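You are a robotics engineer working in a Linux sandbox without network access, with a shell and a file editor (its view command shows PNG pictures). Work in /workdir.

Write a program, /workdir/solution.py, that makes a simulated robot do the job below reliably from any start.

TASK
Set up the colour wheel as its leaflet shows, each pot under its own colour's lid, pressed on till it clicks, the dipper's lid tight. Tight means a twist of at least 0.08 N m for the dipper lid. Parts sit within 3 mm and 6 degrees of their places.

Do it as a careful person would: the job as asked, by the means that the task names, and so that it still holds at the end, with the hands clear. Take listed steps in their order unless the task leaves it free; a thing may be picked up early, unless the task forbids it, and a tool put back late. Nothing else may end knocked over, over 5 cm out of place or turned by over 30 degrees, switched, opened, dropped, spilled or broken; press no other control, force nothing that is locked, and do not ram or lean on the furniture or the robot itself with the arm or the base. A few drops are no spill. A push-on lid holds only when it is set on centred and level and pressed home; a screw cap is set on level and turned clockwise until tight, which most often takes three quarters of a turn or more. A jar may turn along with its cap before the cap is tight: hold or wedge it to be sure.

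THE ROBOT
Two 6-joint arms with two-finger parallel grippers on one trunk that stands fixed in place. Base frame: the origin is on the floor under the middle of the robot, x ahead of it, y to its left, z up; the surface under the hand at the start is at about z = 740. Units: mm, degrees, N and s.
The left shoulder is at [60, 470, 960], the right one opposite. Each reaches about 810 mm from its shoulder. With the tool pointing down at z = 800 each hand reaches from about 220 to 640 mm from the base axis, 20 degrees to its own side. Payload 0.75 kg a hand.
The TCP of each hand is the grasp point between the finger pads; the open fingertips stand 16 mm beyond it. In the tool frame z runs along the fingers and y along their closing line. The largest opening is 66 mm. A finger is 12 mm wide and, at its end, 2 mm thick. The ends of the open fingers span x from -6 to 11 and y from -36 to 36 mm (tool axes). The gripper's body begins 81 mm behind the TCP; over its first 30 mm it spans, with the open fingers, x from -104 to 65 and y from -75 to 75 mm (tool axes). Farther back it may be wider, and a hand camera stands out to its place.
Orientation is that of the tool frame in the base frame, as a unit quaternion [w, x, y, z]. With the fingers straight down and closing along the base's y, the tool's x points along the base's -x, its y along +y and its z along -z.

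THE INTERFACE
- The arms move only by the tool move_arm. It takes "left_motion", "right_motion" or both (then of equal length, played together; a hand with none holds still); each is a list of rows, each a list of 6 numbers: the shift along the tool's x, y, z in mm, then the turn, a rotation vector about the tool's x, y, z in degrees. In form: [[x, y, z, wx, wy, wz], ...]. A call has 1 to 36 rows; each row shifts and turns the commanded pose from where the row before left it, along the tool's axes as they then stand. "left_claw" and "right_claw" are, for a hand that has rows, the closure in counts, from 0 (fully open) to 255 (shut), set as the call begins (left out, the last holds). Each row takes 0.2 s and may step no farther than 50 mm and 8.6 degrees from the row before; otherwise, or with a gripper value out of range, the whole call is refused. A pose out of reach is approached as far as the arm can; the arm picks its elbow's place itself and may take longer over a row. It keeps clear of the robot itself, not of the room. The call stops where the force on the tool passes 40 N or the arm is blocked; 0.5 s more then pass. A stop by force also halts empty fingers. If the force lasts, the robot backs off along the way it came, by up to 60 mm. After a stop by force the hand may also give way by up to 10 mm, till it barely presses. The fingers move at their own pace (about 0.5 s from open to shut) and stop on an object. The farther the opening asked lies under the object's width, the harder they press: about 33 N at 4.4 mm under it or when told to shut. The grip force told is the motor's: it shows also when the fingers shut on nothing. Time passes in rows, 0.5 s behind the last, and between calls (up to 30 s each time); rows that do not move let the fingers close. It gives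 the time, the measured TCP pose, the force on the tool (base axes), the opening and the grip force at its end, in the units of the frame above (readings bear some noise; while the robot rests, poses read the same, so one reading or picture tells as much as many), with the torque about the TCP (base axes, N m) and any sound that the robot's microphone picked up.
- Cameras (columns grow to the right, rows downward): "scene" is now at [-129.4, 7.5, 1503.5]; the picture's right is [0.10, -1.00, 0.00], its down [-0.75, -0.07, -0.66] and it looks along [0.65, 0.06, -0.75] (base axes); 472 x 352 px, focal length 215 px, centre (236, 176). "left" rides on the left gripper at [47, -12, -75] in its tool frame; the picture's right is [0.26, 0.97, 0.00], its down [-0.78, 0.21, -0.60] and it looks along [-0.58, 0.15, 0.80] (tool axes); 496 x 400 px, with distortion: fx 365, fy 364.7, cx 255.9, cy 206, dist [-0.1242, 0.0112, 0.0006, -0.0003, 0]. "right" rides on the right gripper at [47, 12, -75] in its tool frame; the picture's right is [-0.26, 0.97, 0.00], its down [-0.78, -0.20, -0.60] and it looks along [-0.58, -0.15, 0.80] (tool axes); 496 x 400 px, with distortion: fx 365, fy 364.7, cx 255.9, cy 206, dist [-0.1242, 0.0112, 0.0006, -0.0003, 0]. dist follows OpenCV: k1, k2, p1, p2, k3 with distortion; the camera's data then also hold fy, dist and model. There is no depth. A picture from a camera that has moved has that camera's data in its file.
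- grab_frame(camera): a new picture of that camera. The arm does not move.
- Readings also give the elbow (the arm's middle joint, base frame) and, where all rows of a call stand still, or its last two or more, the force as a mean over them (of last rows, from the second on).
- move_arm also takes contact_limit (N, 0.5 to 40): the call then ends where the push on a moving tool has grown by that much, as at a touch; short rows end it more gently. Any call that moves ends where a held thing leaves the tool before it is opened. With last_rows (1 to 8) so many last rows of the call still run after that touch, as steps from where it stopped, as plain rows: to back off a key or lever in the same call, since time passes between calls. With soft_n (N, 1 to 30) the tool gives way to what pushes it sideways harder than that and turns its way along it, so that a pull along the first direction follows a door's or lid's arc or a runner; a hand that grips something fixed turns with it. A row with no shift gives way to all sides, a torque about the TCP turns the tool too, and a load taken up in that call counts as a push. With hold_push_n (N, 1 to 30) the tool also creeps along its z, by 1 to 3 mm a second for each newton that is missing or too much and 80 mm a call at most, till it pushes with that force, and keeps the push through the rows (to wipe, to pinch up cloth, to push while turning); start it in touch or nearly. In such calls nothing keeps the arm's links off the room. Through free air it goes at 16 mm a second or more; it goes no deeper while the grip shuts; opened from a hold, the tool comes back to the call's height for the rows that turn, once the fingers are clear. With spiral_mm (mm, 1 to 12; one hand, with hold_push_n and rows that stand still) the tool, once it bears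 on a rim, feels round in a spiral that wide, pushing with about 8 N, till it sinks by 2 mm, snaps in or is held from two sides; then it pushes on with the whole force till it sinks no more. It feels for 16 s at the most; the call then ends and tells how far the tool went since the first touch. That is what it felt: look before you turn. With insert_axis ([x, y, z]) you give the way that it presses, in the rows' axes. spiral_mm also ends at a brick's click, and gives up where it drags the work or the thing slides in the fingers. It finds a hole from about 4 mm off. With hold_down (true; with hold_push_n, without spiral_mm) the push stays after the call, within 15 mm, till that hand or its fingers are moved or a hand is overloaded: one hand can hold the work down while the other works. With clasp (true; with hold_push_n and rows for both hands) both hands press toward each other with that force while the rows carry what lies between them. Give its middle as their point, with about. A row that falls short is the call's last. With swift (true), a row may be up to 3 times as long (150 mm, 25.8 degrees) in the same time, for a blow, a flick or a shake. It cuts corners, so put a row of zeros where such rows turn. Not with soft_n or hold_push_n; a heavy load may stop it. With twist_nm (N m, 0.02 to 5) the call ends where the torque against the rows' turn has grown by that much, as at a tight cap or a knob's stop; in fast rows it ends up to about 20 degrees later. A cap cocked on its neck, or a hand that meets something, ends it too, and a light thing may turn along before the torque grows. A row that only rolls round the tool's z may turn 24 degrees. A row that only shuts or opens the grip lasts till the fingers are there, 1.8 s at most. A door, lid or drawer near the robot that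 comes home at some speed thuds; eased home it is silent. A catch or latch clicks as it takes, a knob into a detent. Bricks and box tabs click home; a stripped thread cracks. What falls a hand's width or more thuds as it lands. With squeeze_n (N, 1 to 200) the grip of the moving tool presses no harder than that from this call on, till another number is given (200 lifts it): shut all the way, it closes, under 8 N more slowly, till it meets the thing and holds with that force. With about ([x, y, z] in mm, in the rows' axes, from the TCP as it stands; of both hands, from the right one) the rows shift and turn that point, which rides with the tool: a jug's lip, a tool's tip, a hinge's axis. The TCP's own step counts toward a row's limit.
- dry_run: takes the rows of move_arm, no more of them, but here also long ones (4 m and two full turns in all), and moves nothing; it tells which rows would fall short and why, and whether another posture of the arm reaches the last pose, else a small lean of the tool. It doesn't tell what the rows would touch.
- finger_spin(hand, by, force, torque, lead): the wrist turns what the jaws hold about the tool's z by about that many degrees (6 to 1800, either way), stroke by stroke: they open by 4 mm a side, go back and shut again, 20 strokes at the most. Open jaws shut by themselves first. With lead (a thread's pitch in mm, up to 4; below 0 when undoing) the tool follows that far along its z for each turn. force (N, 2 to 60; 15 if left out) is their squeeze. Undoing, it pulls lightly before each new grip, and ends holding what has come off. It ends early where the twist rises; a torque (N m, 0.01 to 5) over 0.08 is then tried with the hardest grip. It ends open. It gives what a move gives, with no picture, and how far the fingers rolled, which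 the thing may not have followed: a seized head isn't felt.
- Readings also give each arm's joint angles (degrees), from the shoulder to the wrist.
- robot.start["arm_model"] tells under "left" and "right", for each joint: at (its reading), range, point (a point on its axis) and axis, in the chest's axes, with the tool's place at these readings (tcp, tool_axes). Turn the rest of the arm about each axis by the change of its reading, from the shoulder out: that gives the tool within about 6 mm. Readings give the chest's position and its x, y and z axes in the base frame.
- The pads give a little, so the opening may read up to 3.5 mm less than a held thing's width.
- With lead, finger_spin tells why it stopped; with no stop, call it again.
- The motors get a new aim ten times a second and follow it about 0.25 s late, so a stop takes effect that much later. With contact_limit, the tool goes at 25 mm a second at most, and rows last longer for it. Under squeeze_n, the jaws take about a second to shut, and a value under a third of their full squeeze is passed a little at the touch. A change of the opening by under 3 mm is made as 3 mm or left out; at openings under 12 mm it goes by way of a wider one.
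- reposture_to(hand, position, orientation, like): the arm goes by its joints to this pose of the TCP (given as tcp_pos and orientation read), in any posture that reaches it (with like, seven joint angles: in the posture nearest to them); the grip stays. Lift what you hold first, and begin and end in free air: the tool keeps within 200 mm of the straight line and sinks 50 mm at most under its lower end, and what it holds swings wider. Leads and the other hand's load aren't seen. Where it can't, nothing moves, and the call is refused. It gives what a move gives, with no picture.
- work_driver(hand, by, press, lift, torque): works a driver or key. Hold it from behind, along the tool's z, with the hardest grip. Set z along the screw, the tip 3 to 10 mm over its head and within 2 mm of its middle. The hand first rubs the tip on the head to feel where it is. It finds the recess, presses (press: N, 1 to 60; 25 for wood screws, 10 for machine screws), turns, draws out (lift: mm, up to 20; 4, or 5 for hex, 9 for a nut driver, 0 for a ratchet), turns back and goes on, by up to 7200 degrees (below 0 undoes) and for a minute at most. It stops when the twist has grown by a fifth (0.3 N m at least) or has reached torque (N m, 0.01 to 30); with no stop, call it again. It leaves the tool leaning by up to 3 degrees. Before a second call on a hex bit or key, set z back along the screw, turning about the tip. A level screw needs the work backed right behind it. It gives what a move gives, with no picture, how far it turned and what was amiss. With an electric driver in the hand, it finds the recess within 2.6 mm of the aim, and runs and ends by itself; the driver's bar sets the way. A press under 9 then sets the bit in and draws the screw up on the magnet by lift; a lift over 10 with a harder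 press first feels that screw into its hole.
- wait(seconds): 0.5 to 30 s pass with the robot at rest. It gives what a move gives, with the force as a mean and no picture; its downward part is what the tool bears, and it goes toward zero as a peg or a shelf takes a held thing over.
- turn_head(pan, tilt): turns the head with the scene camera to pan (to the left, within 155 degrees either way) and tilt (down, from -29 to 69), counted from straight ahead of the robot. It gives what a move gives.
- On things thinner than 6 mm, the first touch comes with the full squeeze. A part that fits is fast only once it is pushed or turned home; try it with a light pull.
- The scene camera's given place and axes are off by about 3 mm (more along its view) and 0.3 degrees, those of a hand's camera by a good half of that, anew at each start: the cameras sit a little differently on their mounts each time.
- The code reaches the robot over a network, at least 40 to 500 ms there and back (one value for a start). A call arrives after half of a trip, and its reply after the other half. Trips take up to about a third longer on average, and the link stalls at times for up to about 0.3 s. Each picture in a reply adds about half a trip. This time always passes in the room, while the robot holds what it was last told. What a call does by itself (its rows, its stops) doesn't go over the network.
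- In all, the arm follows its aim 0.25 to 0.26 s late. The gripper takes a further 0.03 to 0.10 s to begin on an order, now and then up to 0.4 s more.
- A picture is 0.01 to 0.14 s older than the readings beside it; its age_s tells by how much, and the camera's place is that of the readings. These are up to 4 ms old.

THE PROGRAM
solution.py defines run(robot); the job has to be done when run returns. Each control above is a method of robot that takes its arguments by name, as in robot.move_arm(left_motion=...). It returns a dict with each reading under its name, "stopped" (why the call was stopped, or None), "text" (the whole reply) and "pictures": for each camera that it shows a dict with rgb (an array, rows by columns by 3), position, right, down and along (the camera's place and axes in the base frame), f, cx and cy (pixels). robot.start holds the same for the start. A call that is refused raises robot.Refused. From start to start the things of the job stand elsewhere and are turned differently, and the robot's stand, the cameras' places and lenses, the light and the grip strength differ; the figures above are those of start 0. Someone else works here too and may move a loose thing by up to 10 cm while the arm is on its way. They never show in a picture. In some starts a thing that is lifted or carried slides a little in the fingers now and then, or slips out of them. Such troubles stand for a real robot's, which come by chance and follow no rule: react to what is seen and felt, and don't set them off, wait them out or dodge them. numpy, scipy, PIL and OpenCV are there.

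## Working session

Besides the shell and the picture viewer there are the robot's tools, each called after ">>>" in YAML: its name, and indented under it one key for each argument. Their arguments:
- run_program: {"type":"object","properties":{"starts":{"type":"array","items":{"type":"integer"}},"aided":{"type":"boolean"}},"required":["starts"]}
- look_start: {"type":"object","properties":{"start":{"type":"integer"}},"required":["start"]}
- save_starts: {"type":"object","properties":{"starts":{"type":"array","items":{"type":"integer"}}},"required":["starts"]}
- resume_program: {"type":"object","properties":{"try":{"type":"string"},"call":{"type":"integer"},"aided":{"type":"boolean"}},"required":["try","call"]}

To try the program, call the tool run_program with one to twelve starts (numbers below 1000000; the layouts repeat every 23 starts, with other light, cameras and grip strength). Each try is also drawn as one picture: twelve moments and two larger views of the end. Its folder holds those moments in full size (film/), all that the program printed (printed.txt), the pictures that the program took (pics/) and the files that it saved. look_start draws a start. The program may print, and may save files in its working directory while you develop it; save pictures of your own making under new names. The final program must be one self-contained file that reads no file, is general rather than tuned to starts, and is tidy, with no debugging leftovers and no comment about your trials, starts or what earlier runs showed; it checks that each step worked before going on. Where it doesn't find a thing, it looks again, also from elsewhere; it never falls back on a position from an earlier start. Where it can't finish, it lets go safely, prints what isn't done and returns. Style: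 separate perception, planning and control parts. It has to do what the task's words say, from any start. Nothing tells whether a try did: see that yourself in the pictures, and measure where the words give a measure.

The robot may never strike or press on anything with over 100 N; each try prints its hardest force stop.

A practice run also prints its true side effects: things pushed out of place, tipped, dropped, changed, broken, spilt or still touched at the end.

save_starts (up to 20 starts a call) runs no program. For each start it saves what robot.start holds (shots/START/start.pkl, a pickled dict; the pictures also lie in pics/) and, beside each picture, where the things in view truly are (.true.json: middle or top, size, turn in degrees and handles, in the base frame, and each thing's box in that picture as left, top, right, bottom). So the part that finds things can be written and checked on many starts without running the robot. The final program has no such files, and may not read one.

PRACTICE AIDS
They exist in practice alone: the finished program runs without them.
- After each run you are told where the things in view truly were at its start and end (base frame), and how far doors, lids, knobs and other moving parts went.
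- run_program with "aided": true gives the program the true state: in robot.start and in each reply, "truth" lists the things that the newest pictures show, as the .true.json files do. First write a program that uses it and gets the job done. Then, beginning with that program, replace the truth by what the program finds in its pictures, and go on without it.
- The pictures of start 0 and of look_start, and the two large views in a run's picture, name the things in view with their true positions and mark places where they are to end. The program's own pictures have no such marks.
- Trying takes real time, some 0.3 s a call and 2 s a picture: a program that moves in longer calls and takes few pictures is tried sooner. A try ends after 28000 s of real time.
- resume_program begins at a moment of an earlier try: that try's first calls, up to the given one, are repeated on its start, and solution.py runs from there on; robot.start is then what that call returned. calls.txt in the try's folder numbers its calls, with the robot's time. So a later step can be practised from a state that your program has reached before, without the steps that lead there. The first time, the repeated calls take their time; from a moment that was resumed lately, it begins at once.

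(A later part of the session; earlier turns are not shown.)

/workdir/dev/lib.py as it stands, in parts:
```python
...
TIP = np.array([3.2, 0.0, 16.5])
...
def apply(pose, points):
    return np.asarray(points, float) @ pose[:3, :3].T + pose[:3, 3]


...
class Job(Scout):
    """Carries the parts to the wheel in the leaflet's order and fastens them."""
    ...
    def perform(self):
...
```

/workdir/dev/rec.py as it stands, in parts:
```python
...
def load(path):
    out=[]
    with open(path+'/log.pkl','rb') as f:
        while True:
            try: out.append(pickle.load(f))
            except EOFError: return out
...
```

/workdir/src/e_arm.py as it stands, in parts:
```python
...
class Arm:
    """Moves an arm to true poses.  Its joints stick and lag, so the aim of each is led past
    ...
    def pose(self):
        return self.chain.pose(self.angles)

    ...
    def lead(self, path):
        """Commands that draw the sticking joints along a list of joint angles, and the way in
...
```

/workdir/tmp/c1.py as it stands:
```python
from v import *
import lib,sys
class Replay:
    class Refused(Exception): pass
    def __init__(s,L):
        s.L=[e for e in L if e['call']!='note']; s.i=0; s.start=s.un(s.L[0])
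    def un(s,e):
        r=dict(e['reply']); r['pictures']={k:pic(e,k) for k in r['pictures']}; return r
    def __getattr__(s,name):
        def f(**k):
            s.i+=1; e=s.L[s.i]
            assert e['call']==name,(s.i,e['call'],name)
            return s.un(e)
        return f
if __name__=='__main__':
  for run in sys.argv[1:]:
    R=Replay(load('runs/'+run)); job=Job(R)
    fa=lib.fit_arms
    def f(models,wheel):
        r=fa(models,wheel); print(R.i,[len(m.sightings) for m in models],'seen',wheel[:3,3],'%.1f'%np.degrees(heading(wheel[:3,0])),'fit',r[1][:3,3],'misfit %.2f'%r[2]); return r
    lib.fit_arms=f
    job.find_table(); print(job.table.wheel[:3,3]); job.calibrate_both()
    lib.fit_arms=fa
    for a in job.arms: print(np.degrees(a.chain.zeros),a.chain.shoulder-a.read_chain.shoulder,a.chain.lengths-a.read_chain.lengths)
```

>>> run_program:
  starts: [146,150,151,152,153,154,155,156,157,158,159,160]

```text
start 146: the program ran to its end; ended at 1456 s after 954 calls; force stops 0; side effects: none; picture: runs/041_start146/film.png
truly, at the start (base frame, mm): colour wheel disc middle [510.0, -90.0, 760.0], turned -90.0 degrees; yellow paint pot middle [507.0, 279.0, 769.0], turned -69.0 degrees; orange paint pot middle [565.0, 101.0, 769.0], turned 111.0 degrees; red paint pot middle [460.0, 150.0, 769.0], turned 178.0 degrees; pink paint pot middle [619.0, 66.0, 769.0], turned 127.0 degrees; purple paint pot middle [368.0, 56.0, 755.0], turned -89.0 degrees; blue paint pot middle [380.0, 131.0, 757.0], turned -145.0 degrees; teal paint pot middle [368.0, 229.0, 757.0], turned -4.0 degrees; green paint pot middle [488.0, 80.0, 769.0], turned 160.0 degrees; water dipper middle [610.0, 186.0, 777.0], turned 36.0 degrees; yellow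 pot lid middle [321.0, -366.0, 745.0], turned 23.0 degrees; orange pot lid middle [384.0, -440.0, 752.0], turned 14.0 degrees; red pot lid middle [587.0, -257.0, 757.0], turned -14.0 degrees; pink pot lid middle [497.0, -299.0, 757.0], turned -5.0 degrees; purple pot lid middle [643.0, -233.0, 757.0], turned 126.0 degrees; blue pot lid middle [397.0, -263.0, 757.0], turned -10.0 degrees
truly, at the end (base frame, mm): colour wheel disc middle [510.0, -90.0, 760.0], turned -90.0 degrees; yellow paint pot middle [579.0, -89.0, 774.0], turned -140.0 degrees; orange paint pot middle [559.0, -138.0, 774.0], turned 18.0 degrees; red paint pot middle [511.0, -158.0, 774.0], turned 159.0 degrees; pink paint pot middle [462.0, -138.0, 774.0], turned 57.0 degrees; purple paint pot middle [442.0, -90.0, 774.0], turned -9.0 degrees; blue paint pot middle [462.0, -42.0, 774.0], turned -115.0 degrees; teal paint pot middle [510.0, -22.0, 774.0], turned -104.0 degrees; green paint pot middle [558.0, -42.0, 774.0], turned 110.0 degrees; water dipper middle [510.0, -90.0, 782.0], turned -31.0 degrees; yellow pot lid middle [579.0, -89.0, 790.0], turned -58.0 degrees; orange pot lid middle [559.0, -138.0, 790.0], turned 109.0 degrees; red pot lid middle [511.0, -158.0, 790.0], turned 6.0 degrees; pink pot lid middle [462.0, -138.0, 790.0], turned 25.0 degrees; purple pot lid middle [442.0, -90.0, 790.0], turned 154.0 degrees; blue pot lid middle [462.0, -42.0, 790.0], turned -1.0 degrees
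calls 954 cpu 48

start 150: the program ran to its end; ended at 1251 s after 741 calls; force stops 0; side effects: none; picture: runs/041_start150/film.png
truly, at the start (base frame, mm): colour wheel disc middle [518.0, -140.0, 760.0], turned -91.0 degrees; yellow paint pot middle [417.0, 204.0, 769.0], turned -29.0 degrees; orange paint pot middle [582.0, 76.0, 769.0], turned 145.0 degrees; red paint pot middle [344.0, 48.0, 757.0], turned 93.0 degrees; pink paint pot middle [655.0, -189.0, 769.0], turned 99.0 degrees; purple paint pot middle [358.0, -216.0, 757.0], turned -125.0 degrees; blue paint pot middle [501.0, 87.0, 769.0], turned -21.0 degrees; teal paint pot middle [479.0, 3.0, 769.0], turned -156.0 degrees; green paint pot middle [354.0, 103.0, 757.0], turned -132.0 degrees; water dipper middle [539.0, 238.0, 777.0], turned 121.0 degrees; yellow pot lid middle [459.0, -513.0, 757.0], turned -15.0 degrees; orange pot lid middle [278.0, -378.0, 745.0], turned 125.0 degrees; red pot lid middle [672.0, -290.0, 757.0], turned -167.0 degrees; pink pot lid middle [407.0, -293.0, 757.0], turned 177.0 degrees; purple pot lid middle [561.0, -347.0, 757.0], turned -58.0 degrees; blue pot lid middle [346.0, -310.0, 745.0], turned -23.0 degrees
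truly, at the end (base frame, mm): colour wheel disc middle [518.0, -140.0, 760.0], turned -91.0 degrees; yellow paint pot middle [585.0, -141.0, 774.0], turned -80.0 degrees; orange paint pot middle [565.0, -189.0, 774.0], turned 111.0 degrees; red paint pot middle [516.0, -207.0, 774.0], turned 62.0 degrees; pink paint pot middle [469.0, -186.0, 774.0], turned 117.0 degrees; purple paint pot middle [450.0, -138.0, 774.0], turned -126.0 degrees; blue paint pot middle [471.0, -90.0, 774.0], turned -95.0 degrees; teal paint pot middle [519.0, -72.0, 774.0], turned -148.0 degrees; green paint pot middle [566.0, -93.0, 774.0], turned -144.0 degrees; water dipper middle [518.0, -139.0, 782.0], turned 28.0 degrees; orange pot lid middle [565.0, -189.0, 790.0], turned 24.0 degrees; red pot lid middle [516.0, -207.0, 790.0], turned -169.0 degrees; pink pot lid middle [469.0, -186.0, 790.0], turned 166.0 degrees; purple pot lid middle [450.0, -138.0, 790.0], turned -40.0 degrees; blue pot lid middle [471.0, -90.0, 790.0], turned -5.0 degrees; teal pot lid middle [519.0, -72.0, 790.0], turned -82.0 degrees
calls 741 cpu 42

start 151: the program ran to its end; ended at 1711 s after 921 calls; force stops 0; side effects: none; picture: runs/041_start151/film.png
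truly, at the start (base frame, mm): colour wheel disc middle [510.0, -40.0, 760.0], turned -90.0 degrees; yellow paint pot middle [445.0, 110.0, 769.0], turned -67.0 degrees; orange paint pot middle [654.0, 154.0, 769.0], turned -171.0 degrees; red paint pot middle [347.0, 115.0, 755.0], turned -91.0 degrees; pink paint pot middle [645.0, 91.0, 769.0], turned 51.0 degrees; purple paint pot middle [377.0, 163.0, 757.0], turned 70.0 degrees; blue paint pot middle [334.0, 379.0, 755.0], turned 102.0 degrees; teal paint pot middle [435.0, 279.0, 769.0], turned 75.0 degrees; green paint pot middle [453.0, 224.0, 769.0], turned -92.0 degrees; water dipper middle [538.0, 318.0, 777.0], turned -163.0 degrees; yellow pot lid middle [346.0, -403.0, 745.0], turned 119.0 degrees; orange pot lid middle [484.0, -418.0, 757.0], turned 156.0 degrees; red pot lid middle [633.0, -234.0, 757.0], turned -118.0 degrees; pink pot lid middle [327.0, -149.0, 745.0], turned 117.0 degrees; purple pot lid middle [563.0, -253.0, 757.0], turned -112.0 degrees; blue pot lid middle [349.0, -240.0, 745.0], turned -147.0 degrees
truly, at the end (base frame, mm): colour wheel disc middle [510.0, -40.0, 760.0], turned -90.0 degrees; yellow paint pot middle [578.0, -40.0, 774.0], turned -139.0 degrees; orange paint pot middle [558.0, -88.0, 774.0], turned 124.0 degrees; red paint pot middle [509.0, -108.0, 774.0], turned 70.0 degrees; pink paint pot middle [461.0, -87.0, 774.0], turned -19.0 degrees; purple paint pot middle [441.0, -40.0, 774.0], turned 89.0 degrees; blue paint pot middle [462.0, 9.0, 774.0], turned -100.0 degrees; teal paint pot middle [510.0, 28.0, 774.0], turned 95.0 degrees; green paint pot middle [558.0, 8.0, 774.0], turned -44.0 degrees; water dipper middle [509.0, -40.0, 782.0],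 turned 149.0 degrees; yellow pot lid middle [578.0, -40.0, 790.0], turned -112.0 degrees; orange pot lid middle [558.0, -88.0, 790.0], turned 165.0 degrees; red pot lid middle [509.0, -108.0, 790.0], turned -109.0 degrees; pink pot lid middle [461.0, -87.0, 790.0], turned 117.0 degrees; purple pot lid middle [441.0, -40.0, 790.0], turned -83.0 degrees; blue pot lid middle [462.0, 9.0, 790.0], turned -99.0 degrees
calls 921 cpu 67

start 152: the program ran to its end; ended at 1444 s after 813 calls; force stops 0; side effects: none; picture: runs/041_start152/film.png
truly, at the start (base frame, mm): colour wheel disc middle [510.0, 60.0, 760.0], turned -90.0 degrees; yellow paint pot middle [349.0, 236.0, 755.0], turned -88.0 degrees; orange paint pot middle [628.0, 266.0, 769.0], turned 82.0 degrees; red paint pot middle [509.0, 330.0, 769.0], turned -93.0 degrees; pink paint pot middle [665.0, 184.0, 769.0], turned -49.0 degrees; purple paint pot middle [359.0, -29.0, 757.0], turned -165.0 degrees; blue paint pot middle [444.0, 421.0, 769.0], turned -95.0 degrees; teal paint pot middle [376.0, 183.0, 757.0], turned -5.0 degrees; green paint pot middle [500.0, 386.0, 769.0], turned -34.0 degrees; water dipper middle [594.0, 356.0, 777.0], turned 25.0 degrees; yellow pot lid middle [491.0, -285.0, 757.0], turned -116.0 degrees; orange pot lid middle [281.0, -240.0, 745.0], turned -97.0 degrees; red pot lid middle [641.0, -115.0, 757.0], turned 139.0 degrees; pink pot lid middle [433.0, -90.0, 757.0], turned -90.0 degrees; purple pot lid middle [569.0, -90.0, 757.0], turned -90.0 degrees; blue pot lid middle [407.0, -146.0, 757.0], turned -13.0 degrees
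truly, at the end (base frame, mm): colour wheel disc middle [510.0, 60.0, 760.0], turned -90.0 degrees; yellow paint pot middle [578.0, 60.0, 774.0], turned -97.0 degrees; orange paint pot middle [559.0, 12.0, 774.0], turned 72.0 degrees; red paint pot middle [510.0, -8.0, 774.0], turned -162.0 degrees; water dipper middle [510.0, 60.0, 782.0], turned -32.0 degrees; yellow pot lid middle [578.0, 60.0, 790.0], turned -65.0 degrees; orange pot lid middle [559.0, 12.0, 790.0], turned 30.0 degrees; red pot lid middle [510.0, -8.0, 790.0], turned 138.0 degrees; pink pot lid middle [462.0, 12.0, 790.0], turned -79.0 degrees; purple pot lid middle [443.0, 61.0, 790.0], turned -70.0 degrees; blue pot lid middle [463.0, 108.0, 790.0], turned 20.0 degrees; teal pot lid middle [510.0, 128.0, 790.0], turned 107.0 degrees; green pot lid middle [559.0, 108.0, 790.0], turned -60.0 degrees; dipper lid middle [510.0, 60.0, 805.0], turned 17.0 degrees
calls 813 cpu 54

start 153: the program ran to its end; ended at 1313 s after 781 calls; force stops 0; side effects: none; picture: runs/041_start153/film.png
truly, at the start (base frame, mm): colour wheel disc middle [510.0, 10.0, 760.0], turned -90.0 degrees; yellow paint pot middle [337.0, 257.0, 757.0], turned 135.0 degrees; orange paint pot middle [640.0, 154.0, 769.0], turned 148.0 degrees; red paint pot middle [504.0, 270.0, 769.0], turned 81.0 degrees; pink paint pot middle [632.0, 207.0, 769.0], turned 76.0 degrees; purple paint pot middle [357.0, -63.0, 757.0], turned -107.0 degrees; blue paint pot middle [487.0, 199.0, 769.0], turned 53.0 degrees; teal paint pot middle [349.0, 335.0, 757.0], turned -130.0 degrees; green paint pot middle [376.0, 161.0, 757.0], turned 165.0 degrees; water dipper middle [571.0, 385.0, 777.0],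 turned -34.0 degrees; yellow pot lid middle [448.0, -343.0, 757.0], turned -156.0 degrees; orange pot lid middle [500.0, -364.0, 757.0], turned -178.0 degrees; red pot lid middle [569.0, -206.0, 757.0], turned -90.0 degrees; pink pot lid middle [413.0, -121.0, 757.0], turned -3.0 degrees; purple pot lid middle [599.0, -149.0, 757.0], turned 139.0 degrees; blue pot lid middle [433.0, -206.0, 757.0], turned -90.0 degrees
truly, at the end (base frame, mm): colour wheel disc middle [510.0, 11.0, 760.0], turned -90.0 degrees; yellow paint pot middle [579.0, 10.0, 774.0], turned 33.0 degrees; orange paint pot middle [558.0, -37.0, 774.0], turned 117.0 degrees; water dipper middle [510.0, 11.0, 782.0], turned -91.0 degrees; yellow pot lid middle [579.0, 10.0, 790.0], turned -116.0 degrees; orange pot lid middle [558.0, -37.0, 790.0], turned 171.0 degrees; red pot lid middle [510.0, -57.0, 790.0], turned -91.0 degrees; pink pot lid middle [462.0, -37.0, 790.0], turned -8.0 degrees; purple pot lid middle [442.0, 10.0, 790.0], turned 157.0 degrees; blue pot lid middle [462.0, 59.0, 790.0], turned -121.0 degrees; teal pot lid middle [510.0, 79.0, 790.0], turned -27.0 degrees; green pot lid middle [558.0, 59.0, 790.0], turned 35.0 degrees; dipper lid middle [510.0, 11.0, 805.0], turned 28.0 degrees
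calls 781 cpu 41

start 154: the program ran to its end; ended at 1146 s after 742 calls; force stops 0; side effects: none; picture: runs/041_start154/film.png
truly, at the start (base frame, mm): colour wheel disc middle [510.0, 60.0, 760.0], turned -90.0 degrees; yellow paint pot middle [374.0, 309.0, 757.0], turned 71.0 degrees; orange paint pot middle [641.0, 270.0, 769.0], turned -74.0 degrees; red paint pot middle [363.0, 256.0, 757.0], turned -99.0 degrees; pink paint pot middle [663.0, 133.0, 769.0], turned -122.0 degrees; purple paint pot middle [411.0, 414.0, 769.0], turned -158.0 degrees; blue paint pot middle [505.0, 241.0, 769.0], turned 3.0 degrees; teal paint pot middle [464.0, 388.0, 769.0], turned 90.0 degrees; green paint pot middle [494.0, 288.0, 769.0], turned 171.0 degrees; water dipper middle [617.0, 377.0, 777.0], turned 18.0 degrees; yellow pot lid middle [354.0, -189.0, 745.0], turned 166.0 degrees; orange pot lid middle [318.0, -279.0, 745.0], turned 170.0 degrees; red pot lid middle [621.0, -98.0, 757.0], turned 29.0 degrees; pink pot lid middle [487.0, -93.0, 757.0], turned -155.0 degrees; purple pot lid middle [546.0, -106.0, 757.0], turned 164.0 degrees; blue pot lid middle [318.0, -19.0, 745.0], turned 111.0 degrees
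truly, at the end (base frame, mm): colour wheel disc middle [511.0, 60.0, 760.0], turned -90.0 degrees; yellow paint pot middle [579.0, 60.0, 774.0], turned -18.0 degrees; orange paint pot middle [558.0, 12.0, 774.0], turned -116.0 degrees; water dipper middle [511.0, 60.0, 782.0], turned -32.0 degrees; yellow pot lid middle [579.0, 60.0, 790.0], turned -175.0 degrees; orange pot lid middle [558.0, 12.0, 790.0], turned 58.0 degrees; red pot lid middle [511.0, -7.0, 790.0], turned 65.0 degrees; pink pot lid middle [463.0, 12.0, 790.0], turned -145.0 degrees; purple pot lid middle [443.0, 61.0, 790.0], turned -178.0 degrees; blue pot lid middle [463.0, 108.0, 790.0], turned 131.0 degrees; teal pot lid middle [511.0, 128.0, 790.0], turned -61.0 degrees; green pot lid middle [558.0, 108.0, 790.0], turned -177.0 degrees; dipper lid middle [511.0, 60.0, 805.0], turned 58.0 degrees
calls 742 cpu 40

start 155: the program ran to its end; ended at 1474 s after 836 calls; force stops 0; side effects: none; picture: runs/041_start155/film.png
truly, at the start (base frame, mm): colour wheel disc middle [510.0, -40.0, 760.0], turned -90.0 degrees; yellow paint pot middle [475.0, 188.0, 769.0], turned -15.0 degrees; orange paint pot middle [592.0, 145.0, 769.0], turned 88.0 degrees; red paint pot middle [471.0, 313.0, 769.0], turned -103.0 degrees; pink paint pot middle [646.0, 127.0, 769.0], turned 58.0 degrees; purple paint pot middle [373.0, 160.0, 757.0], turned -139.0 degrees; blue paint pot middle [399.0, 290.0, 769.0], turned 161.0 degrees; teal paint pot middle [471.0, 92.0, 769.0], turned 168.0 degrees; green paint pot middle [398.0, 231.0, 769.0], turned 167.0 degrees; water dipper middle [609.0, 297.0, 777.0], turned -28.0 degrees; yellow pot lid middle [442.0, -262.0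, 757.0], turned -64.0 degrees; orange pot lid middle [454.0, -344.0, 757.0], turned 68.0 degrees; red pot lid middle [667.0, -176.0, 757.0], turned -161.0 degrees; pink pot lid middle [433.0, -190.0, 757.0], turned -90.0 degrees; purple pot lid middle [664.0, -70.0, 757.0], turned 140.0 degrees; blue pot lid middle [351.0, -186.0, 745.0], turned -95.0 degrees
truly, at the end (base frame, mm): colour wheel disc middle [511.0, -40.0, 760.0], turned -90.0 degrees; yellow paint pot middle [579.0, -40.0, 774.0], turned -96.0 degrees; red paint pot middle [510.0, -108.0, 774.0], turned -145.0 degrees; pink paint pot middle [463.0, -88.0, 774.0], turned 50.0 degrees; purple paint pot middle [443.0, -39.0, 774.0], turned 161.0 degrees; blue paint pot middle [463.0, 8.0, 774.0], turned 110.0 degrees; teal paint pot middle [511.0, 29.0, 774.0], turned 168.0 degrees; green paint pot middle [559.0, 7.0, 774.0], turned 86.0 degrees; water dipper middle [511.0, -40.0, 782.0], turned -30.0 degrees; yellow pot lid middle [579.0, -40.0, 790.0], turned -137.0 degrees; orange pot lid middle [558.0, -89.0, 790.0], turned 58.0 degrees; red pot lid middle [510.0, -108.0, 790.0], turned -161.0 degrees; pink pot lid middle [463.0, -88.0, 790.0], turned -80.0 degrees; purple pot lid middle [443.0, -39.0, 790.0], turned -141.0 degrees; blue pot lid middle [463.0, 8.0, 790.0], turned -46.0 degrees; teal pot lid middle [511.0, 29.0, 790.0], turned 151.0 degrees
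calls 836 cpu 73

start 156: the program ran to its end; ended at 1185 s after 814 calls; force stops 0; side effects: none; picture: runs/041_start156/film.png
truly, at the start (base frame, mm): colour wheel disc middle [510.0, -40.0, 760.0], turned -90.0 degrees; yellow paint pot middle [344.0, 214.0, 757.0], turned -5.0 degrees; orange paint pot middle [633.0, 131.0, 769.0], turned -46.0 degrees; red paint pot middle [481.0, 235.0, 769.0], turned -34.0 degrees; pink paint pot middle [641.0, 183.0, 769.0], turned 98.0 degrees; purple paint pot middle [482.0, 145.0, 769.0], turned 105.0 degrees; blue paint pot middle [494.0, 294.0, 769.0], turned 25.0 degrees; teal paint pot middle [378.0, 84.0, 757.0], turned 163.0 degrees; green paint pot middle [426.0, 290.0, 769.0], turned -89.0 degrees; water dipper middle [573.0, 327.0, 777.0], turned 59.0 degrees; yellow pot lid middle [396.0, -336.0, 757.0], turned 9.0 degrees; orange pot lid middle [502.0, -352.0, 757.0], turned -140.0 degrees; red pot lid middle [625.0, -258.0, 757.0], turned 119.0 degrees; pink pot lid middle [337.0, -129.0, 745.0], turned -171.0 degrees; purple pot lid middle [650.0, -159.0, 757.0], turned -87.0 degrees; blue pot lid middle [268.0, -120.0, 745.0], turned 136.0 degrees
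truly, at the end (base frame, mm): colour wheel disc middle [511.0, -39.0, 760.0], turned -90.0 degrees; yellow paint pot middle [579.0, -39.0, 774.0], turned -27.0 degrees; orange paint pot middle [559.0, -88.0, 774.0], turned -65.0 degrees; pink paint pot middle [463.0, -87.0, 774.0], turned 46.0 degrees; purple paint pot middle [443.0, -39.0, 774.0], turned 64.0 degrees; blue paint pot middle [463.0, 8.0, 774.0], turned -4.0 degrees; teal paint pot middle [511.0, 29.0, 774.0], turned 173.0 degrees; green paint pot middle [560.0, 9.0, 774.0], turned -168.0 degrees; water dipper middle [511.0, -39.0, 782.0], turned 29.0 degrees; yellow pot lid middle [579.0, -39.0, 790.0], turned 109.0 degrees; orange pot lid middle [559.0, -88.0, 790.0], turned -100.0 degrees; red pot lid middle [510.0, -108.0, 790.0], turned 119.0 degrees; pink pot lid middle [463.0, -87.0, 790.0], turned -161.0 degrees; purple pot lid middle [443.0, -39.0, 790.0], turned -68.0 degrees; blue pot lid middle [463.0, 8.0, 790.0], turned -154.0 degrees; teal pot lid middle [511.0, 29.0, 790.0], turned -19.0 degrees
calls 814 cpu 48

start 157: the program ran to its end; ended at 1122 s after 789 calls; force stops 0; side effects: none; picture: runs/041_start157/film.png
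truly, at the start (base frame, mm): colour wheel disc middle [518.0, -24.0, 760.0], turned -91.0 degrees; yellow paint pot middle [480.0, 344.0, 769.0], turned -98.0 degrees; orange paint pot middle [564.0, 180.0, 769.0], turned 20.0 degrees; red paint pot middle [485.0, 144.0, 769.0], turned 170.0 degrees; pink paint pot middle [635.0, 173.0, 769.0], turned -127.0 degrees; purple paint pot middle [422.0, 118.0, 769.0], turned -71.0 degrees; blue paint pot middle [508.0, 203.0, 769.0], turned 79.0 degrees; teal paint pot middle [360.0, 223.0, 757.0], turned 109.0 degrees; green paint pot middle [369.0, 151.0, 757.0], turned 15.0 degrees; water dipper middle [617.0, 288.0, 777.0], turned -25.0 degrees; yellow pot lid middle [453.0, -341.0, 757.0], turned -91.0 degrees; orange pot lid middle [461.0, -403.0, 757.0], turned 159.0 degrees; red pot lid middle [660.0, -160.0, 757.0], turned 114.0 degrees; pink pot lid middle [326.0, -196.0, 745.0], turned 168.0 degrees; purple pot lid middle [652.0, -238.0, 757.0], turned 38.0 degrees; blue pot lid middle [435.0, -175.0, 757.0], turned 77.0 degrees
truly, at the end (base frame, mm): colour wheel disc middle [518.0, -24.0, 760.0], turned -91.0 degrees; yellow paint pot middle [586.0, -26.0, 774.0], turned 170.0 degrees; red paint pot middle [517.0, -92.0, 774.0], turned 148.0 degrees; pink paint pot middle [469.0, -71.0, 774.0], turned -138.0 degrees; purple paint pot middle [450.0, -22.0, 774.0], turned -91.0 degrees; blue paint pot middle [471.0, 26.0, 774.0], turned 58.0 degrees; teal paint pot middle [519.0, 44.0, 774.0], turned 148.0 degrees; green paint pot middle [568.0, 23.0, 774.0], turned 94.0 degrees; water dipper middle [518.0, -24.0, 782.0], turned -31.0 degrees; yellow pot lid middle [586.0, -26.0, 790.0], turned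 18.0 degrees; orange pot lid middle [565.0, -73.0, 790.0], turned -131.0 degrees; red pot lid middle [517.0, -92.0, 790.0], turned 112.0 degrees; pink pot lid middle [469.0, -71.0, 790.0], turned -173.0 degrees; purple pot lid middle [450.0, -22.0, 790.0], turned 66.0 degrees; blue pot lid middle [471.0, 26.0, 790.0], turned 116.0 degrees; teal pot lid middle [519.0, 44.0, 790.0], turned 69.0 degrees
calls 789 cpu 44

start 158: the program ran to its end; ended at 1719 s after 944 calls; force stops 0; side effects: none; picture: runs/041_start158/film.png
truly, at the start (base frame, mm): colour wheel disc middle [510.0, -140.0, 760.0], turned -90.0 degrees; yellow paint pot middle [488.0, 9.0, 769.0], turned 6.0 degrees; orange paint pot middle [662.0, -29.0, 769.0], turned -25.0 degrees; red paint pot middle [488.0, 88.0, 769.0], turned 122.0 degrees; pink paint pot middle [645.0, -108.0, 769.0], turned 112.0 degrees; purple paint pot middle [406.0, 56.0, 769.0], turned -179.0 degrees; blue paint pot middle [431.0, 155.0, 769.0], turned 88.0 degrees; teal paint pot middle [374.0, 112.0, 757.0], turned 43.0 degrees; green paint pot middle [352.0, 219.0, 755.0], turned -92.0 degrees; water dipper middle [558.0, 200.0, 777.0], turned -179.0 degrees; yellow pot lid middle [463.0, -415.0, 757.0], turned -109.0 degrees; orange pot lid middle [334.0, -450.0, 745.0], turned -133.0 degrees; red pot lid middle [655.0, -300.0, 757.0], turned 158.0 degrees; pink pot lid middle [274.0, -206.0, 745.0], turned -125.0 degrees; purple pot lid middle [573.0, -320.0, 757.0], turned -133.0 degrees; blue pot lid middle [433.0, -356.0, 757.0], turned -90.0 degrees
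truly, at the end (base frame, mm): colour wheel disc middle [510.0, -140.0, 760.0], turned -90.0 degrees; pink paint pot middle [463.0, -188.0, 774.0], turned 125.0 degrees; purple paint pot middle [442.0, -140.0, 774.0], turned 142.0 degrees; water dipper middle [510.0, -140.0, 782.0], turned 148.0 degrees; yellow pot lid middle [578.0, -139.0, 790.0], turned -49.0 degrees; orange pot lid middle [558.0, -188.0, 790.0], turned -134.0 degrees; red pot lid middle [510.0, -208.0, 790.0], turned 78.0 degrees; pink pot lid middle [463.0, -188.0, 790.0], turned -165.0 degrees; purple pot lid middle [442.0, -140.0, 790.0], turned -112.0 degrees; blue pot lid middle [462.0, -92.0, 790.0], turned -71.0 degrees; teal pot lid middle [510.0, -72.0, 790.0], turned 163.0 degrees; green pot lid middle [558.0, -92.0, 790.0], turned 41.0 degrees; dipper lid middle [510.0, -140.0, 805.0], turned 119.0 degrees
calls 944 cpu 93

start 159: the program ran to its end; ended at 1738 s after 915 calls; force stops 0; side effects: none; picture: runs/041_start159/film.png
truly, at the start (base frame, mm): colour wheel disc middle [517.0, 40.0, 760.0], turned -91.0 degrees; yellow paint pot middle [471.0, 227.0, 769.0], turned -148.0 degrees; orange paint pot middle [669.0, 68.0, 769.0], turned 70.0 degrees; red paint pot middle [409.0, 274.0, 769.0], turned 81.0 degrees; pink paint pot middle [661.0, 185.0, 769.0], turned -146.0 degrees; purple paint pot middle [359.0, 351.0, 755.0], turned 90.0 degrees; blue paint pot middle [460.0, 378.0, 769.0], turned -95.0 degrees; teal paint pot middle [335.0, 297.0, 757.0], turned 26.0 degrees; green paint pot middle [443.0, 323.0, 769.0], turned -91.0 degrees; water dipper middle [546.0, 395.0, 777.0], turned -58.0 degrees; yellow pot lid middle [393.0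, -220.0, 753.0], turned -81.0 degrees; orange pot lid middle [479.0, -315.0, 757.0], turned -130.0 degrees; red pot lid middle [608.0, -164.0, 757.0], turned -11.0 degrees; pink pot lid middle [274.0, -48.0, 745.0], turned -121.0 degrees; purple pot lid middle [666.0, -95.0, 757.0], turned 84.0 degrees; blue pot lid middle [364.0, -21.0, 745.0], turned -19.0 degrees
truly, at the end (base frame, mm): colour wheel disc middle [518.0, 39.0, 760.0], turned -91.0 degrees; yellow paint pot middle [586.0, 38.0, 774.0], turned -98.0 degrees; orange paint pot middle [566.0, -9.0, 774.0], turned -61.0 degrees; water dipper middle [518.0, 39.0, 782.0], turned -91.0 degrees; yellow pot lid middle [586.0, 38.0, 790.0], turned -154.0 degrees; orange pot lid middle [566.0, -9.0, 790.0], turned -180.0 degrees; red pot lid middle [518.0, -28.0, 790.0], turned -10.0 degrees; pink pot lid middle [469.0, -8.0, 790.0], turned -163.0 degrees; purple pot lid middle [450.0, 41.0, 790.0], turned 134.0 degrees; blue pot lid middle [470.0, 88.0, 790.0], turned 0.0 degrees; green pot lid middle [567.0, 87.0, 790.0], turned -30.0 degrees; dipper lid middle [518.0, 39.0, 805.0], turned 10.0 degrees
calls 915 cpu 71

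start 160: the program ran to its end; ended at 1211 s after 830 calls; force stops 0; side effects: none; picture: runs/041_start160/film.png
truly, at the start (base frame, mm): colour wheel disc middle [510.0, -140.0, 760.0], turned -90.0 degrees; yellow paint pot middle [377.0, 160.0, 757.0], turned 22.0 degrees; orange paint pot middle [553.0, 50.0, 769.0], turned -178.0 degrees; red paint pot middle [361.0, 63.0, 757.0], turned -29.0 degrees; pink paint pot middle [655.0, -100.0, 769.0], turned 123.0 degrees; purple paint pot middle [436.0, 168.0, 769.0], turned -179.0 degrees; blue paint pot middle [365.0, 228.0, 755.0], turned 88.0 degrees; teal paint pot middle [453.0, 19.0, 769.0], turned 59.0 degrees; green paint pot middle [454.0, 224.0, 769.0], turned -56.0 degrees; water dipper middle [640.0, 101.0, 777.0], turned 156.0 degrees; yellow pot lid middle [351.0, -362.0, 745.0], turned -122.0 degrees; orange pot lid middle [460.0, -404.0, 757.0], turned 152.0 degrees; red pot lid middle [632.0, -290.0, 757.0], turned -142.0 degrees; pink pot lid middle [386.0, -291.0, 752.0], turned -121.0 degrees; purple pot lid middle [590.0, -351.0, 757.0], turned -45.0 degrees; blue pot lid middle [510.0, -326.0, 757.0], turned -171.0 degrees
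truly, at the end (base frame, mm): colour wheel disc middle [510.0, -139.0, 760.0], turned -90.0 degrees; yellow paint pot middle [578.0, -139.0, 774.0], turned -27.0 degrees; orange paint pot middle [558.0, -188.0, 774.0], turned 92.0 degrees; red paint pot middle [510.0, -207.0, 774.0], turned -59.0 degrees; pink paint pot middle [462.0, -187.0, 774.0], turned 144.0 degrees; purple paint pot middle [443.0, -139.0, 774.0], turned 121.0 degrees; blue paint pot middle [463.0, -91.0, 774.0], turned -102.0 degrees; teal paint pot middle [511.0, -71.0, 774.0], turned 68.0 degrees; green paint pot middle [558.0, -91.0, 774.0], turned -125.0 degrees; water dipper middle [511.0, -139.0, 782.0], turned 90.0 degrees; yellow pot lid middle [578.0, -139.0, 790.0], turned 177.0 degrees; orange pot lid middle [558.0, -188.0, 790.0], turned -177.0 degrees; red pot lid middle [510.0, -207.0, 790.0], turned -132.0 degrees; pink pot lid middle [462.0, -187.0, 790.0], turned 86.0 degrees; purple pot lid middle [443.0, -139.0, 790.0], turned -30.0 degrees; blue pot lid middle [463.0, -91.0, 790.0], turned -150.0 degrees
calls 830 cpu 45
```

```bash
cd /workdir && cp -r src src_bak_041 && cat tmp/sum.py | head -60; python3 tmp/sum.py -b $(ls -d runs/041_* | xargs -n1 basename) 2>&1 | cut -c1-230 | head -120
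```

```text
import sys,re
def summ(run,parts=None):
    cur=None; out=[]
    for l in open('runs/%s/trace.txt'%run):
        n=l[:5].strip(); s=l[5:].strip()
        if s.startswith('> install'): out.append('\n%s %s:'%(n,s[10:]))
        elif s.startswith('plan'):
            m=re.search(r'Move\((\S+) (\S+) lean (\S+) goal (\S+)',s); out.append('P(%s,%s,%s%s)'%(m[1],m[2],m[3],'' if m[4].startswith('None') else ',via'))
        elif s.startswith('< lower'): out.append('low %s'%s.split('= ')[1])
        elif s.startswith('< wiggle'): out.append('WIG %s'%s.split('= ')[1])
        elif s.startswith('< settle') and 0: out.append(s.split('= ')[1])
        elif s.startswith('< stroke'): out.append('s'+s.split('= ')[1][0])
        elif s.startswith('!!'): out.append('!'+' '.join(s.split()[2:5])[:30].replace('None ','').split('[')[0])
        elif re.match(r'< (pick|insert|inspect|check_seat|press|screw|seat|locate|review)',s) and s.endswith('False'): out.append(s.split()[1].upper()+'-NO')
        elif re.match(r'[<>] (find_wheel|make_room|drag_wheel|turn_over|review)',s) and not (s[0]=='<' and 'find_wheel' not in s): out.append(s.split()[1].upper())
        elif s.startswith('< triangulate'): out.append('TRI'+('-NO' if '= None' in s else ''))
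        elif s.startswith('SLIP') or s.startswith('note'): out.append(s)
        elif 'Traceback' in l: out.append('CRASH')
    text=' '.join(out).replace('!stopped in row ','').replace('!snap','')
    if BRIEF: text='\n'.join(l for l in text.split('\n') if re.search('NO|SLIP|CRASH|TRI|DRAG|TURN|ROOM|note|!|.FIND',l) or l.count('low')>1+l.count('via'))
    print(run,text)
BRIEF=sys.argv[1]=='-b'
for r in sys.argv[1+BRIEF:]: summ(r.replace('runs/',''))
041_start146 80 dipper: P(4.3,L,16,via) low 1.49 P(0.0,R,8) low -1.25 FIND_WHEEL 
394 yellow pot: P(4.5,L,8,via) low -0.88 P(0.4,R,22) low 1.13 
819 orange lid: P(5.2,R,-25,via) low 1.52 P(0.0,R,16) low 5.20 WIG 3.01 INSERT-NO low 6.61 WIG 3.33 INSERT-NO low 1.87   
906 yellow lid: P(2.0,R,22) low 5.00 WIG 2.20  
041_start150 80 dipper: P(4.0,L,0,via) low -0.27 P(0.0,R,8) low 1.86 FIND_WHEEL 
327 yellow pot: P(4.0,L,8,via) low 0.82 P(0.0,R,16) low 1.92 
702 yellow lid: P(0.6,R,16) low 1.70  
041_start151 80 dipper: P(4.3,L,0,via) low 1.34 P(0.3,R,16) low 10.20 WIG 2.43 FIND_WHEEL 
401 yellow pot: P(7.1,L,8,via) low 1.89 P(3.1,R,27) low 10.51 WIG 1.53 
505 blue pot: P(6.1,L,-105,via) low 3.54 P(12.1,L,45,via) low 0.12 P(0.0,L,16) PICK-NO P(0.5,L,16) low 10.23 WIG 2.63 
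880 yellow lid: P(4.2,R,27) low 2.29  
041_start152 80 dipper: P(0.1,L,16) low 7.87 FIND_WHEEL 
254 orange pot: P(2.8,L,27) CHECK_SEAT-NO FIND_WHEEL low 1.89 
282 yellow pot: P(6.5,L,-90,via) low 0.24 P(14.2,L,55,via) low 1.22 P(1.4,L,22) low 8.18 WIG 1.99 
374 teal pot: P(0.0,L,8) PICK-NO P(0.0,L,8) low -0.12 
754 yellow lid: P(5.2,R,8,via) low 0.37 P(1.2,L,22) low 1.32  
041_start153 80 dipper: P(0.8,L,22) low 3.29 FIND_WHEEL 
331 yellow pot: P(13.3,L,35) low 2.52 
610 pink lid: P(0.0,R,16) low 5.94 WIG 3.59 INSERT-NO low 1.53   
718 yellow lid: P(13.1,R,8,via) low 0.21 P(9.1,L,35) low 3.37 WIG 0.98  
041_start154 80 dipper: P(0.0,L,16) low 0.82 FIND_WHEEL 
216 pink pot: P(8.2,L,35) low 9.49 WIG 1.96 INSERT-NO low 2.15 
305 yellow pot: P(3.5,L,27) low 2.16 
683 yellow lid: P(6.5,R,8,via) low -0.63 P(2.5,L,27) low 1.67  
041_start155 98 dipper: LOCATE_FOOT-NO LOCATE_FOOT-NO LOCATE_FOOT-NO P(5.0,L,27) low 2.32 FIND_WHEEL 
408 yellow pot: P(6.8,L,0,via) low 0.38 P(2.8,R,27) low 0.21 
786 yellow lid: P(3.7,R,27) SLIP P(2.9,R,27) low 0.96  
041_start156 94 dipper: P(3.4,L,27) low 8.44 FIND_WHEEL 
222 pink pot: P(4.8,L,31) PICK-NO P(4.0,L,16,via) low 0.16 P(0.0,R,0) low 1.88 
379 yellow pot: P(6.8,L,8,via) low 1.31 P(2.8,R,27) low 1.78 
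777 yellow lid: P(3.7,R,27) low 1.52  
041_start157 80 dipper: P(3.2,L,27) low 12.23 WIG 12.20 FIND_WHEEL 
338 yellow pot: P(11.6,L,8,via) low -0.22 P(7.6,R,31) low -0.33 
477 green lid: P(7.5,R,8,via) SLIP P(3.5,L,27) low 3.16   
754 yellow lid: P(6.5,R,31) low 1.07  
041_start158 80 dipper: P(4.1,L,8,via) low 0.87 P(0.0,R,8) low 0.46 FIND_WHEEL 
225 pink pot: P(5.6,R,31) PICK-NO P(5.8,R,31) low 9.64 WIG 1.29 
366 yellow pot: P(0.4,R,22) low -0.35 
722 red lid: P(0.0,R,16) PICK-NO P(16.8,R,90,via) PICK-NO P(16.9,R,90,via) low 0.26 P(13.7,L,-135,via) low 1.84 P(13.8,L,-135,via) low 0.87 P(11.5,L,45,via) low 0.29 P(0.0,R,0) low 1.25   
904 yellow lid: P(0.5,R,16) low 1.76  
041_start159 144 dipper: P(0.4,L,16) low 2.66 FIND_WHEEL 
179 dipper lid: P(4.7,R,31) PICK-NO P(4.7,R,31) low 1.30 WIG 1.40 sF sF sF sF sF sF sT 
382 yellow pot: P(6.2,L,31) low 0.85 
822 yellow lid: P(9.9,R,16,via) low 1.02 P(4.5,L,27) low 1.68 PRESS-NO P(4.8,L,31) low 1.34  
041_start160 80 dipper: P(6.6,L,27,via) low 0.93 P(0.0,R,8) low 0.53 FIND_WHEEL 
355 yellow pot: P(4.1,L,8,via) low 0.72 P(0.1,R,16) low 7.26 WIG -0.17 
788 yellow lid: P(1.2,R,16) low 1.54  
```

```bash
cd /workdir && awk '$1>=722 && $1<=790' runs/041_start158/trace.txt | cut -c1-190 | head -60
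```

```text
 722   < press = True
 722  < install = None
 722  > install red lid
 722   > carry red lid
 724    < recognise red lid [ 659.1 -305.8  762. ]<0.0@-55 = [ 656.4 -303.5  761.9]<0.0@-41
 724    < locate red lid = None
 724    plan red lid [ 656.4 -303.5  761.9]<0.0@-41 Move(0.0 R lean 16 goal None)
 727    < recognise red lid [ 656.4 -303.5  761.9]<0.0@-41 = [ 656.  -303.3  762. ]<0.0@-52
 731    < settle R [ 655.6 -303.4  772.5]<164.0@20 [ 3.2  0.  16.5] = [ 1.1 -3.7  2.8]
 735    < let_go R lid = None
 735    < pick R red lid [-0.4 -0.1 10.5]<164.0@20 = False
 735   < carry = None
 735   > carry red lid
 742    < find_pose red lid [ 656.  -303.3  757. ] = [ 656.4 -306.8  769.3]<90.6@-70
 742    < locate red lid = None
 742    plan red lid [ 656.4 -306.8  768.2]<90.0@-70 Move(16.8 R lean 90 goal [ 348.1 -101.2  756.5]<90.0@120)
 745    < recognise red lid [ 656.4 -306.8  768.2]<90.0@-70 = None
 745    < pick R red lid [-15.5  -5.6   0.7]<90.0@20 = False
 745   < carry = None
 745   > carry red lid
 752    < find_pose red lid [ 654.7 -302.1  768.2] = [ 656.5 -306.6  768.4]<89.8@-71
 752    < locate red lid = None
 752    plan red lid [ 656.5 -306.6  768.2]<90.0@-71 Move(16.9 R lean 90 goal [ 348.1 -101.2  756.5]<90.0@120)
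 755    < recognise red lid [ 656.5 -306.6  768.2]<90.0@-71 = [ 657.4 -307.3  768. ]<89.7@-71
 756    < settle R [ 652.3 -309.8  783.5]<160.0@19 [ 3.2  0.  16.5] = [ 0.5 -0.1  0.3]
 757    < pick R red lid [-15.5  -5.6   0.7]<90.0@20 = True
 757    > set_down R [ 348.1 -101.2  756.5]<90.0@120
 762     < recognise red lid [337.8 -90.1 801.6]<90.6@120 = [337.6 -89.4 799.6]<88.5@120
 762     < hover R [ 347.8 -100.6  772.8]<180.0@-60 = 
 764     < settle R [ 347.6 -100.8  781.3]<177.8@-60 [ 9.9 -0.2 18.2] = [-0.1 -0.3  1. ]
 765     < lower R [ 347.6 -100.8  774.8]<177.8@-60 = 0.26
 768     < let_go R lid = None
 768    < set_down = None
 768   < carry = None
 768   > carry red lid
 775    < find_pose red lid [ 351.4 -109.1  756.5] = [349.  -93.7 740.1]<176.2@22
 775    < locate red lid = None
 775    plan red lid [348.7 -93.8 740. ]<180.0@22 Move(13.7 L lean -135 goal [500.1 177.7 768.5]<90.0@-120)
 780    < recognise red lid [348.7 -93.8 740. ]<180.0@22 = [349.7 -92.2 740. ]<180.0@48
 784    < settle L [353.1 -85.6 759.5]<135.0@-118 [ 3.2  0.  16.5] = [-2.8 -2.2  2.1]
 785    < pick L red lid [ -5.7   4.8 -19.4]<45.0@-40 = True
 785    > set_down L [500.1 177.7 768.5]<90.0@-120
 790     < recognise red lid [518.6 211.3 811. ]<89.3@-120 = [517.6 210.  807.5]<88.0@-120
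 790     < hover L [508.9 193.7 775.7]<134.9@-119 = 
```

```bash
cd /workdir && awk '$1>=179 && $1<=275' runs/041_start159/trace.txt | cut -c1-190 | head -70; echo; awk '$1>=845' runs/041_start159/trace.txt | cut -c1-190 | head -70
```

```text
 179   < inspect L dipper = True
 179  < install = None
 179  > install dipper lid
 179   > carry dipper lid
 183    < recognise dipper lid [ 667.3 -247.4  764.1]<0.1@-114 = [ 668.4 -248.3  764.2]<0.2@-121
 183    < locate dipper lid = None
 183    plan dipper lid [ 668.4 -248.3  764.2]<0.2@-121 Move(4.7 R lean 31 goal None)
 186    < recognise dipper lid [ 668.4 -248.3  764.2]<0.2@-121 = None
 186    < pick R dipper lid [-3.7 -1.4 10.4]<149.0@20 = False
 186   < carry = None
 186   > carry dipper lid
 193    < find_pose dipper lid [ 668.4 -248.2  758.2] = [ 668.1 -248.9  765.7]<0.4@-144
 193    < locate dipper lid = None
 193    plan dipper lid [ 668.1 -248.9  764. ]<0.0@36 Move(4.7 R lean 31 goal None)
 196    < recognise dipper lid [ 668.1 -248.9  764. ]<0.0@36 = [ 670.1 -248.3  763.9]<0.0@-83
 200    < settle R [ 666.6 -250.1  774.3]<149.0@26 [ 3.2  0.  16.5] = [ 0.7 -0.3  1.7]
 201    < pick R dipper lid [ 3.9 -0.7 10.4]<149.0@170 = True
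 201    > seat R
 205     < recognise dipper lid [518.3  36.3 853.3]<0.5@101 = [516.8  34.5 854.6]<0.9@-172
 205     < hover R [518.   39.2 820.7]<147.9@50 = 
 205     wheel True [ 0.8 -0.3  1.3] 0.2
 205     < recognise dipper [521.6  42.8 806.9]<0.4@119 [3.  3.  0.5 0.  0.  0. ] = [520.9  40.8 806.9]<0.6@112
 205     < check_seat R = True
 212     < settle R [519.5  39.1 827.6]<149.0@50 [ 8.1 -0.1 17.9] = [-1.  -1.3 -0.9]
 216     < settle R [519.5  39.1 823.6]<149.0@50 [ 8.1 -0.1 17.9] = [-0.7  0.1 -0.1]
 217     < lower R [519.5  39.1 820.8]<149.0@50 4.30 = 1.30
 225     < wiggled = 1.40
 225     < insert R [519.5  39.1 820.8]<149.0@50 4.30 = True
 228     < let_go R dipper lid = None
 228    < seat = True
 228   < carry = R
 229   wheel True [0.  0.3 0.2] 0.0
 229   < recognise dipper lid [520.9  41.1 814.5]<0.0@145 [3.  3.  3.  0.1 0.1 0. ] = [520.4  40.6 815.4]<1.6@-154
 229   < inspect R dipper lid = True
 229   > screw 
 235    < settle L [518.5  41.5 825.1]<153.0@2 [ 3.2  0.  16.5] = [-0.5 -0.6  0.2]
 239    < stroke L = False
 243    < settle L [518.5  41.5 824.4]<153.0@2 [ 3.2  0.  16.5] = [-0.3  0.4 -1.1]
 247    < stroke L = False
 248    < settle L [518.5  41.5 823.7]<153.0@2 [ 3.2  0.  16.5] = [ 0.6 -0.5  0.3]
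 252    < stroke L = False
 254    wheel True [ 0.1 -0.8  0. ] -0.2
 254    < recognise dipper lid [521.5  41.6 814.6]<0.7@-156 [2.  2.  3.  0.1 0.1 0. ] = [521.7  41.8 812.7]<0.6@-115
 257    < settle L [518.7  41.7 823.1]<153.0@2 [ 3.2  0.  16.5] = [ 0.4  0.4 -0. ]
 261    < stroke L = False
 265    < settle L [518.7  41.7 822.4]<153.0@2 [ 3.2  0.  16.5] = [-0.5  0.9  0.4]
 269    < stroke L = False
 270    < settle L [518.7  41.7 821.7]<153.0@2 [ 3.2  0.  16.5] = [ 0.1  0.8 -0.4]
 274    < stroke L = False

 848    < recognise yellow lid [357.8 -36.  749.9]<0.0@23 = [357.4 -35.1 749.8]<0.0@-57
 852    < settle L [356.4 -32.2 760.2]<153.0@-70 [ 3.2  0.  16.5] = [ 0.7 -1.   2.7]
 853    < pick L yellow lid [-1.   2.8 10.5]<153.0@-70 = True
 853    > seat L
 857     < recognise yellow lid [587.   42.3 836.9]<0.3@-13 = [586.7  42.5 836.2]<0.2@-42
 857     < hover L [587.   42.3 803.3]<153.8@-29 = 
 857     wheel True [ 0.   1.4 -0.6] 0.0
 857     < recognise yellow pot [590.3  41.9 790.8]<0.1@126 [3.  3.  0.5 0.  0.  0. ] = [590.2  41.9 790.9]<0.4@140
 857     < check_seat L = True
 861     < settle L [586.5  44.1 811.5]<153.9@-30 [ 5.1 -0.  18. ] = [ 0.2 -0.2 -0.4]
 864     < settle L [586.5  44.1 807.5]<153.9@-30 [ 5.1 -0.  18. ] = [0.5 0.2 0.7]
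 865     < lower L [586.5  44.1 803.4]<153.9@-30 5.60 = 1.68
 865     < insert L [587.2  43.5 803.4]<153.9@-30 5.60 = True
 868     < let_go L lid = None
 868    < seat = True
 868   < carry = L
 869   wheel True [-0.1 -0.1 -0.1] 0.0
 869   < recognise yellow lid [590.1  41.8 795.9]<0.0@-126 [3.  3.  3.  0.1 0.1 0. ] = [589.6  41.3 796.4]<0.3@146
 869   < inspect L yellow lid = True
 869   > press L yellow lid
 871    < settle L [589.9  41.2 817.5]<153.3@-31 [ 8.2  0.  16.5] = [-0.5 -0.2  0. ]
 877   < press = False
 877   > carry yellow lid
 883    < find_pose yellow lid [590.   41.2 791. ] = [589.6  41.2 796.7]<0.3@-33
 883    < locate yellow lid = None
 883    plan yellow lid [589.6  41.2 796.7]<0.3@-33 Move(4.8 L lean 31 goal None)
 885    < recognise yellow lid [589.6  41.2 796.7]<0.3@-33 = [589.9  41.1 797. ]<0.2@-35
 886    < settle L [586.6  43.3 807.3]<149.2@-33 [ 3.2  0.  16.5] = [-0.3 -0.3  1.3]
 887    < pick L yellow lid [-4.  -0.  10.4]<149.0@0 = True
 887    > seat L
 891     < recognise yellow lid [584.6  45.3 836.5]<0.0@-1 = [583.9  45.7 836.4]<0.5@163
 891     < hover L [586.9  43.6 803.8]<149.3@-30 = 
 891     wheel True [-0.9  0.2  0.4] 0.0
 891     < recognise yellow pot [589.2  42.  791.1]<0.4@137 [3.  3.  0.5 0.  0.  0. ] = [589.2  41.8 791. ]<0.3@25
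 891     < check_seat L = True
 893     < settle L [586.1  43.7 812.4]<149.9@-30 [ 7.1  0.1 17.8] = [-0.5 -0.   0.4]
 895     < settle L [586.1  43.7 808.4]<149.9@-30 [ 7.1  0.1 17.8] = [0.2 0.2 1. ]
 896     < lower L [586.1  43.7 804.3]<149.9@-30 5.60 = 1.34
 896     < insert L [586.8  43.2 804.3]<149.9@-30 5.60 = True
 899     < let_go L lid = None
 899    < seat = True
 899   < carry = L
 900   wheel True [ 1.1 -0.3 -0.3] 0.0
 900   < recognise yellow lid [590.2  41.4 796. ]<0.0@-131 [3.  3.  3.  0.1 0.1 0. ] = [589.4  41.8 796.5]<0.4@169
 900   < inspect L yellow lid = True
 900   > press L yellow lid
 906    < settle L [588.7  42.4 817.5]<149.9@-30 [ 8.2  0.  16.5] = [ 0.1 -0.1  0.2]
 910    !! left None snap [590.6  41.9 812.3] [-3.1, 4.2, 25.2] [-0.08, -0.04, 0.03] 0.0
 911   < press = True
 911  < install = None
```

```bash
cd /workdir && cat > tmp/d7.py <<'E'
from c1 import *
run=sys.argv[1]; lo,hi=int(sys.argv[2]),int(sys.argv[3])
R=Replay(load('runs/'+run)); job=Job(R)
fl=Arm.follow
def follow(self,path,learn=True,**o):
    b=self.bias.copy(); cmds,way=self.lead(path)
    r=fl(self,path,learn,**o)
    if lo<=R.i<=hi:
        want=self.chain.pose(path[-1])
        print(R.i,len(path),'tip',apply(self.pose,TIP),'err',apply(want,TIP)-apply(self.pose,TIP),'way',way,'dq',np.degrees(path[-1]-self.angles),'F',self.reply[self.hand+'_force'],'bias',b[:3],self.opening)
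    if R.i>hi: sys.exit()
    return r
Arm.follow=follow
job.perform()
E
python3 tmp/d7.py 041_start158 723 736; grep -c "stroke" runs/041_*/trace.txt runs/038_*/trace.txt | tr '\n' ' ' | sed 's/runs\///g; s/\/trace.txt//g'
```

```text
723 8 tip [ 580.31 -308.53  925.92] err [1.53 1.23 0.56] way [-1.  1. -1. -1.  1.  1.] dq [ 0.17 -0.17  0.2  -0.25 -0.65  0.04] F [-9.3, -1.4, -0.7] bias [-2.59  2.02 -2.7 ] 65.9
725 6 tip [ 648.28 -303.17  824.28] err [-0.2  -3.35  1.12] way [-1.  1.  1.  1. -1. -1.] dq [-0.24 -0.48  0.72 -0.19 -0.38 -0.22] F [-1.1, 0.5, 1.1] bias [-2.19  2.4  -2.53] 42.9
726 3 tip [ 649.4  -305.23  804.88] err [-1.32 -1.29 -0.13] way [-1.  1.  1. -1. -1. -1.] dq [ 0.04 -0.4   0.79 -0.42 -0.4   0.29] F [0.1, -0.2, 1.0] bias [-2.26  1.41 -2.19] 42.9
728 7 tip [ 657.92 -295.93  762.61] err [-0.9  -7.   -6.85] way [ 1.  1. -1. -1. -1.  1.] dq [-0.58  0.21  0.91 -0.04 -0.8  -0.45] F [-10.3, -3.4, 7.2] bias [-2.67  1.05 -2.23] 42.9
729 1 tip [ 659.07 -305.17  756.7 ] err [-2.13  2.25 -0.92] way [-1.  1.  0.  0.  1.  0.] dq [ 0.18 -0.39  1.    0.26 -0.72 -0.16] F [-3.4, -0.8, 0.8] bias [-2.92 -0.15 -3.43] 42.9
730 1 tip [ 654.77 -298.95  753.6 ] err [ 2.25 -3.99  2.17] way [1. 1. 0. 0. 1. 0.] dq [-0.35 -0.18 -0.03 -0.21 -0.08 -0.13] F [-5.1, -1.4, 1.3] bias [-3.56  0.5  -3.71] 43.2
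731 3 tip [ 655.91 -299.19  752.94] err [ 1.1  -3.74  2.82] way [-1. -1.  1.  0. -1. -1.] dq [-0.38 -0.51  0.51  0.08 -0.29 -0.42] F [8.9, 2.9, -2.4] bias [-2.92 -0.68 -3.06] 43.2
735 6 tip [ 645.86 -299.67  799.29] err [0.71 0.72 2.52] way [-1. -1.  1. -1.  1.  0.] dq [ 0.04 -0.28  0.1   0.04 -0.18  0.01] F [7.9, 2.8, -1.9] bias [-2.61 -1.8  -2.22] 42.9
736 4 tip [ 644.11 -300.2   823.61] err [1.75 0.53 2.02] way [ 0. -1. -1. -1.  1.  1.] dq [-0.01  0.12 -0.58  0.03  0.21  0.16] F [0.9, 0.4, -3.1] bias [-2.43 -1.6  -1.46] 42.9
041_start146:7 041_start150:7 041_start151:7 041_start152:6 041_start153:7 041_start154:6 041_start155:7 041_start156:7 041_start157:7 041_start158:6 041_start159:7 041_start160:7 038_start138:7 038_start139:6 038_start140:7 038_start141:7 038_start142:7 038_start143:6 038_start144:7 038_start145:7 038_start146:7 038_start147:6 038_start148:7 038_start149:6 
```

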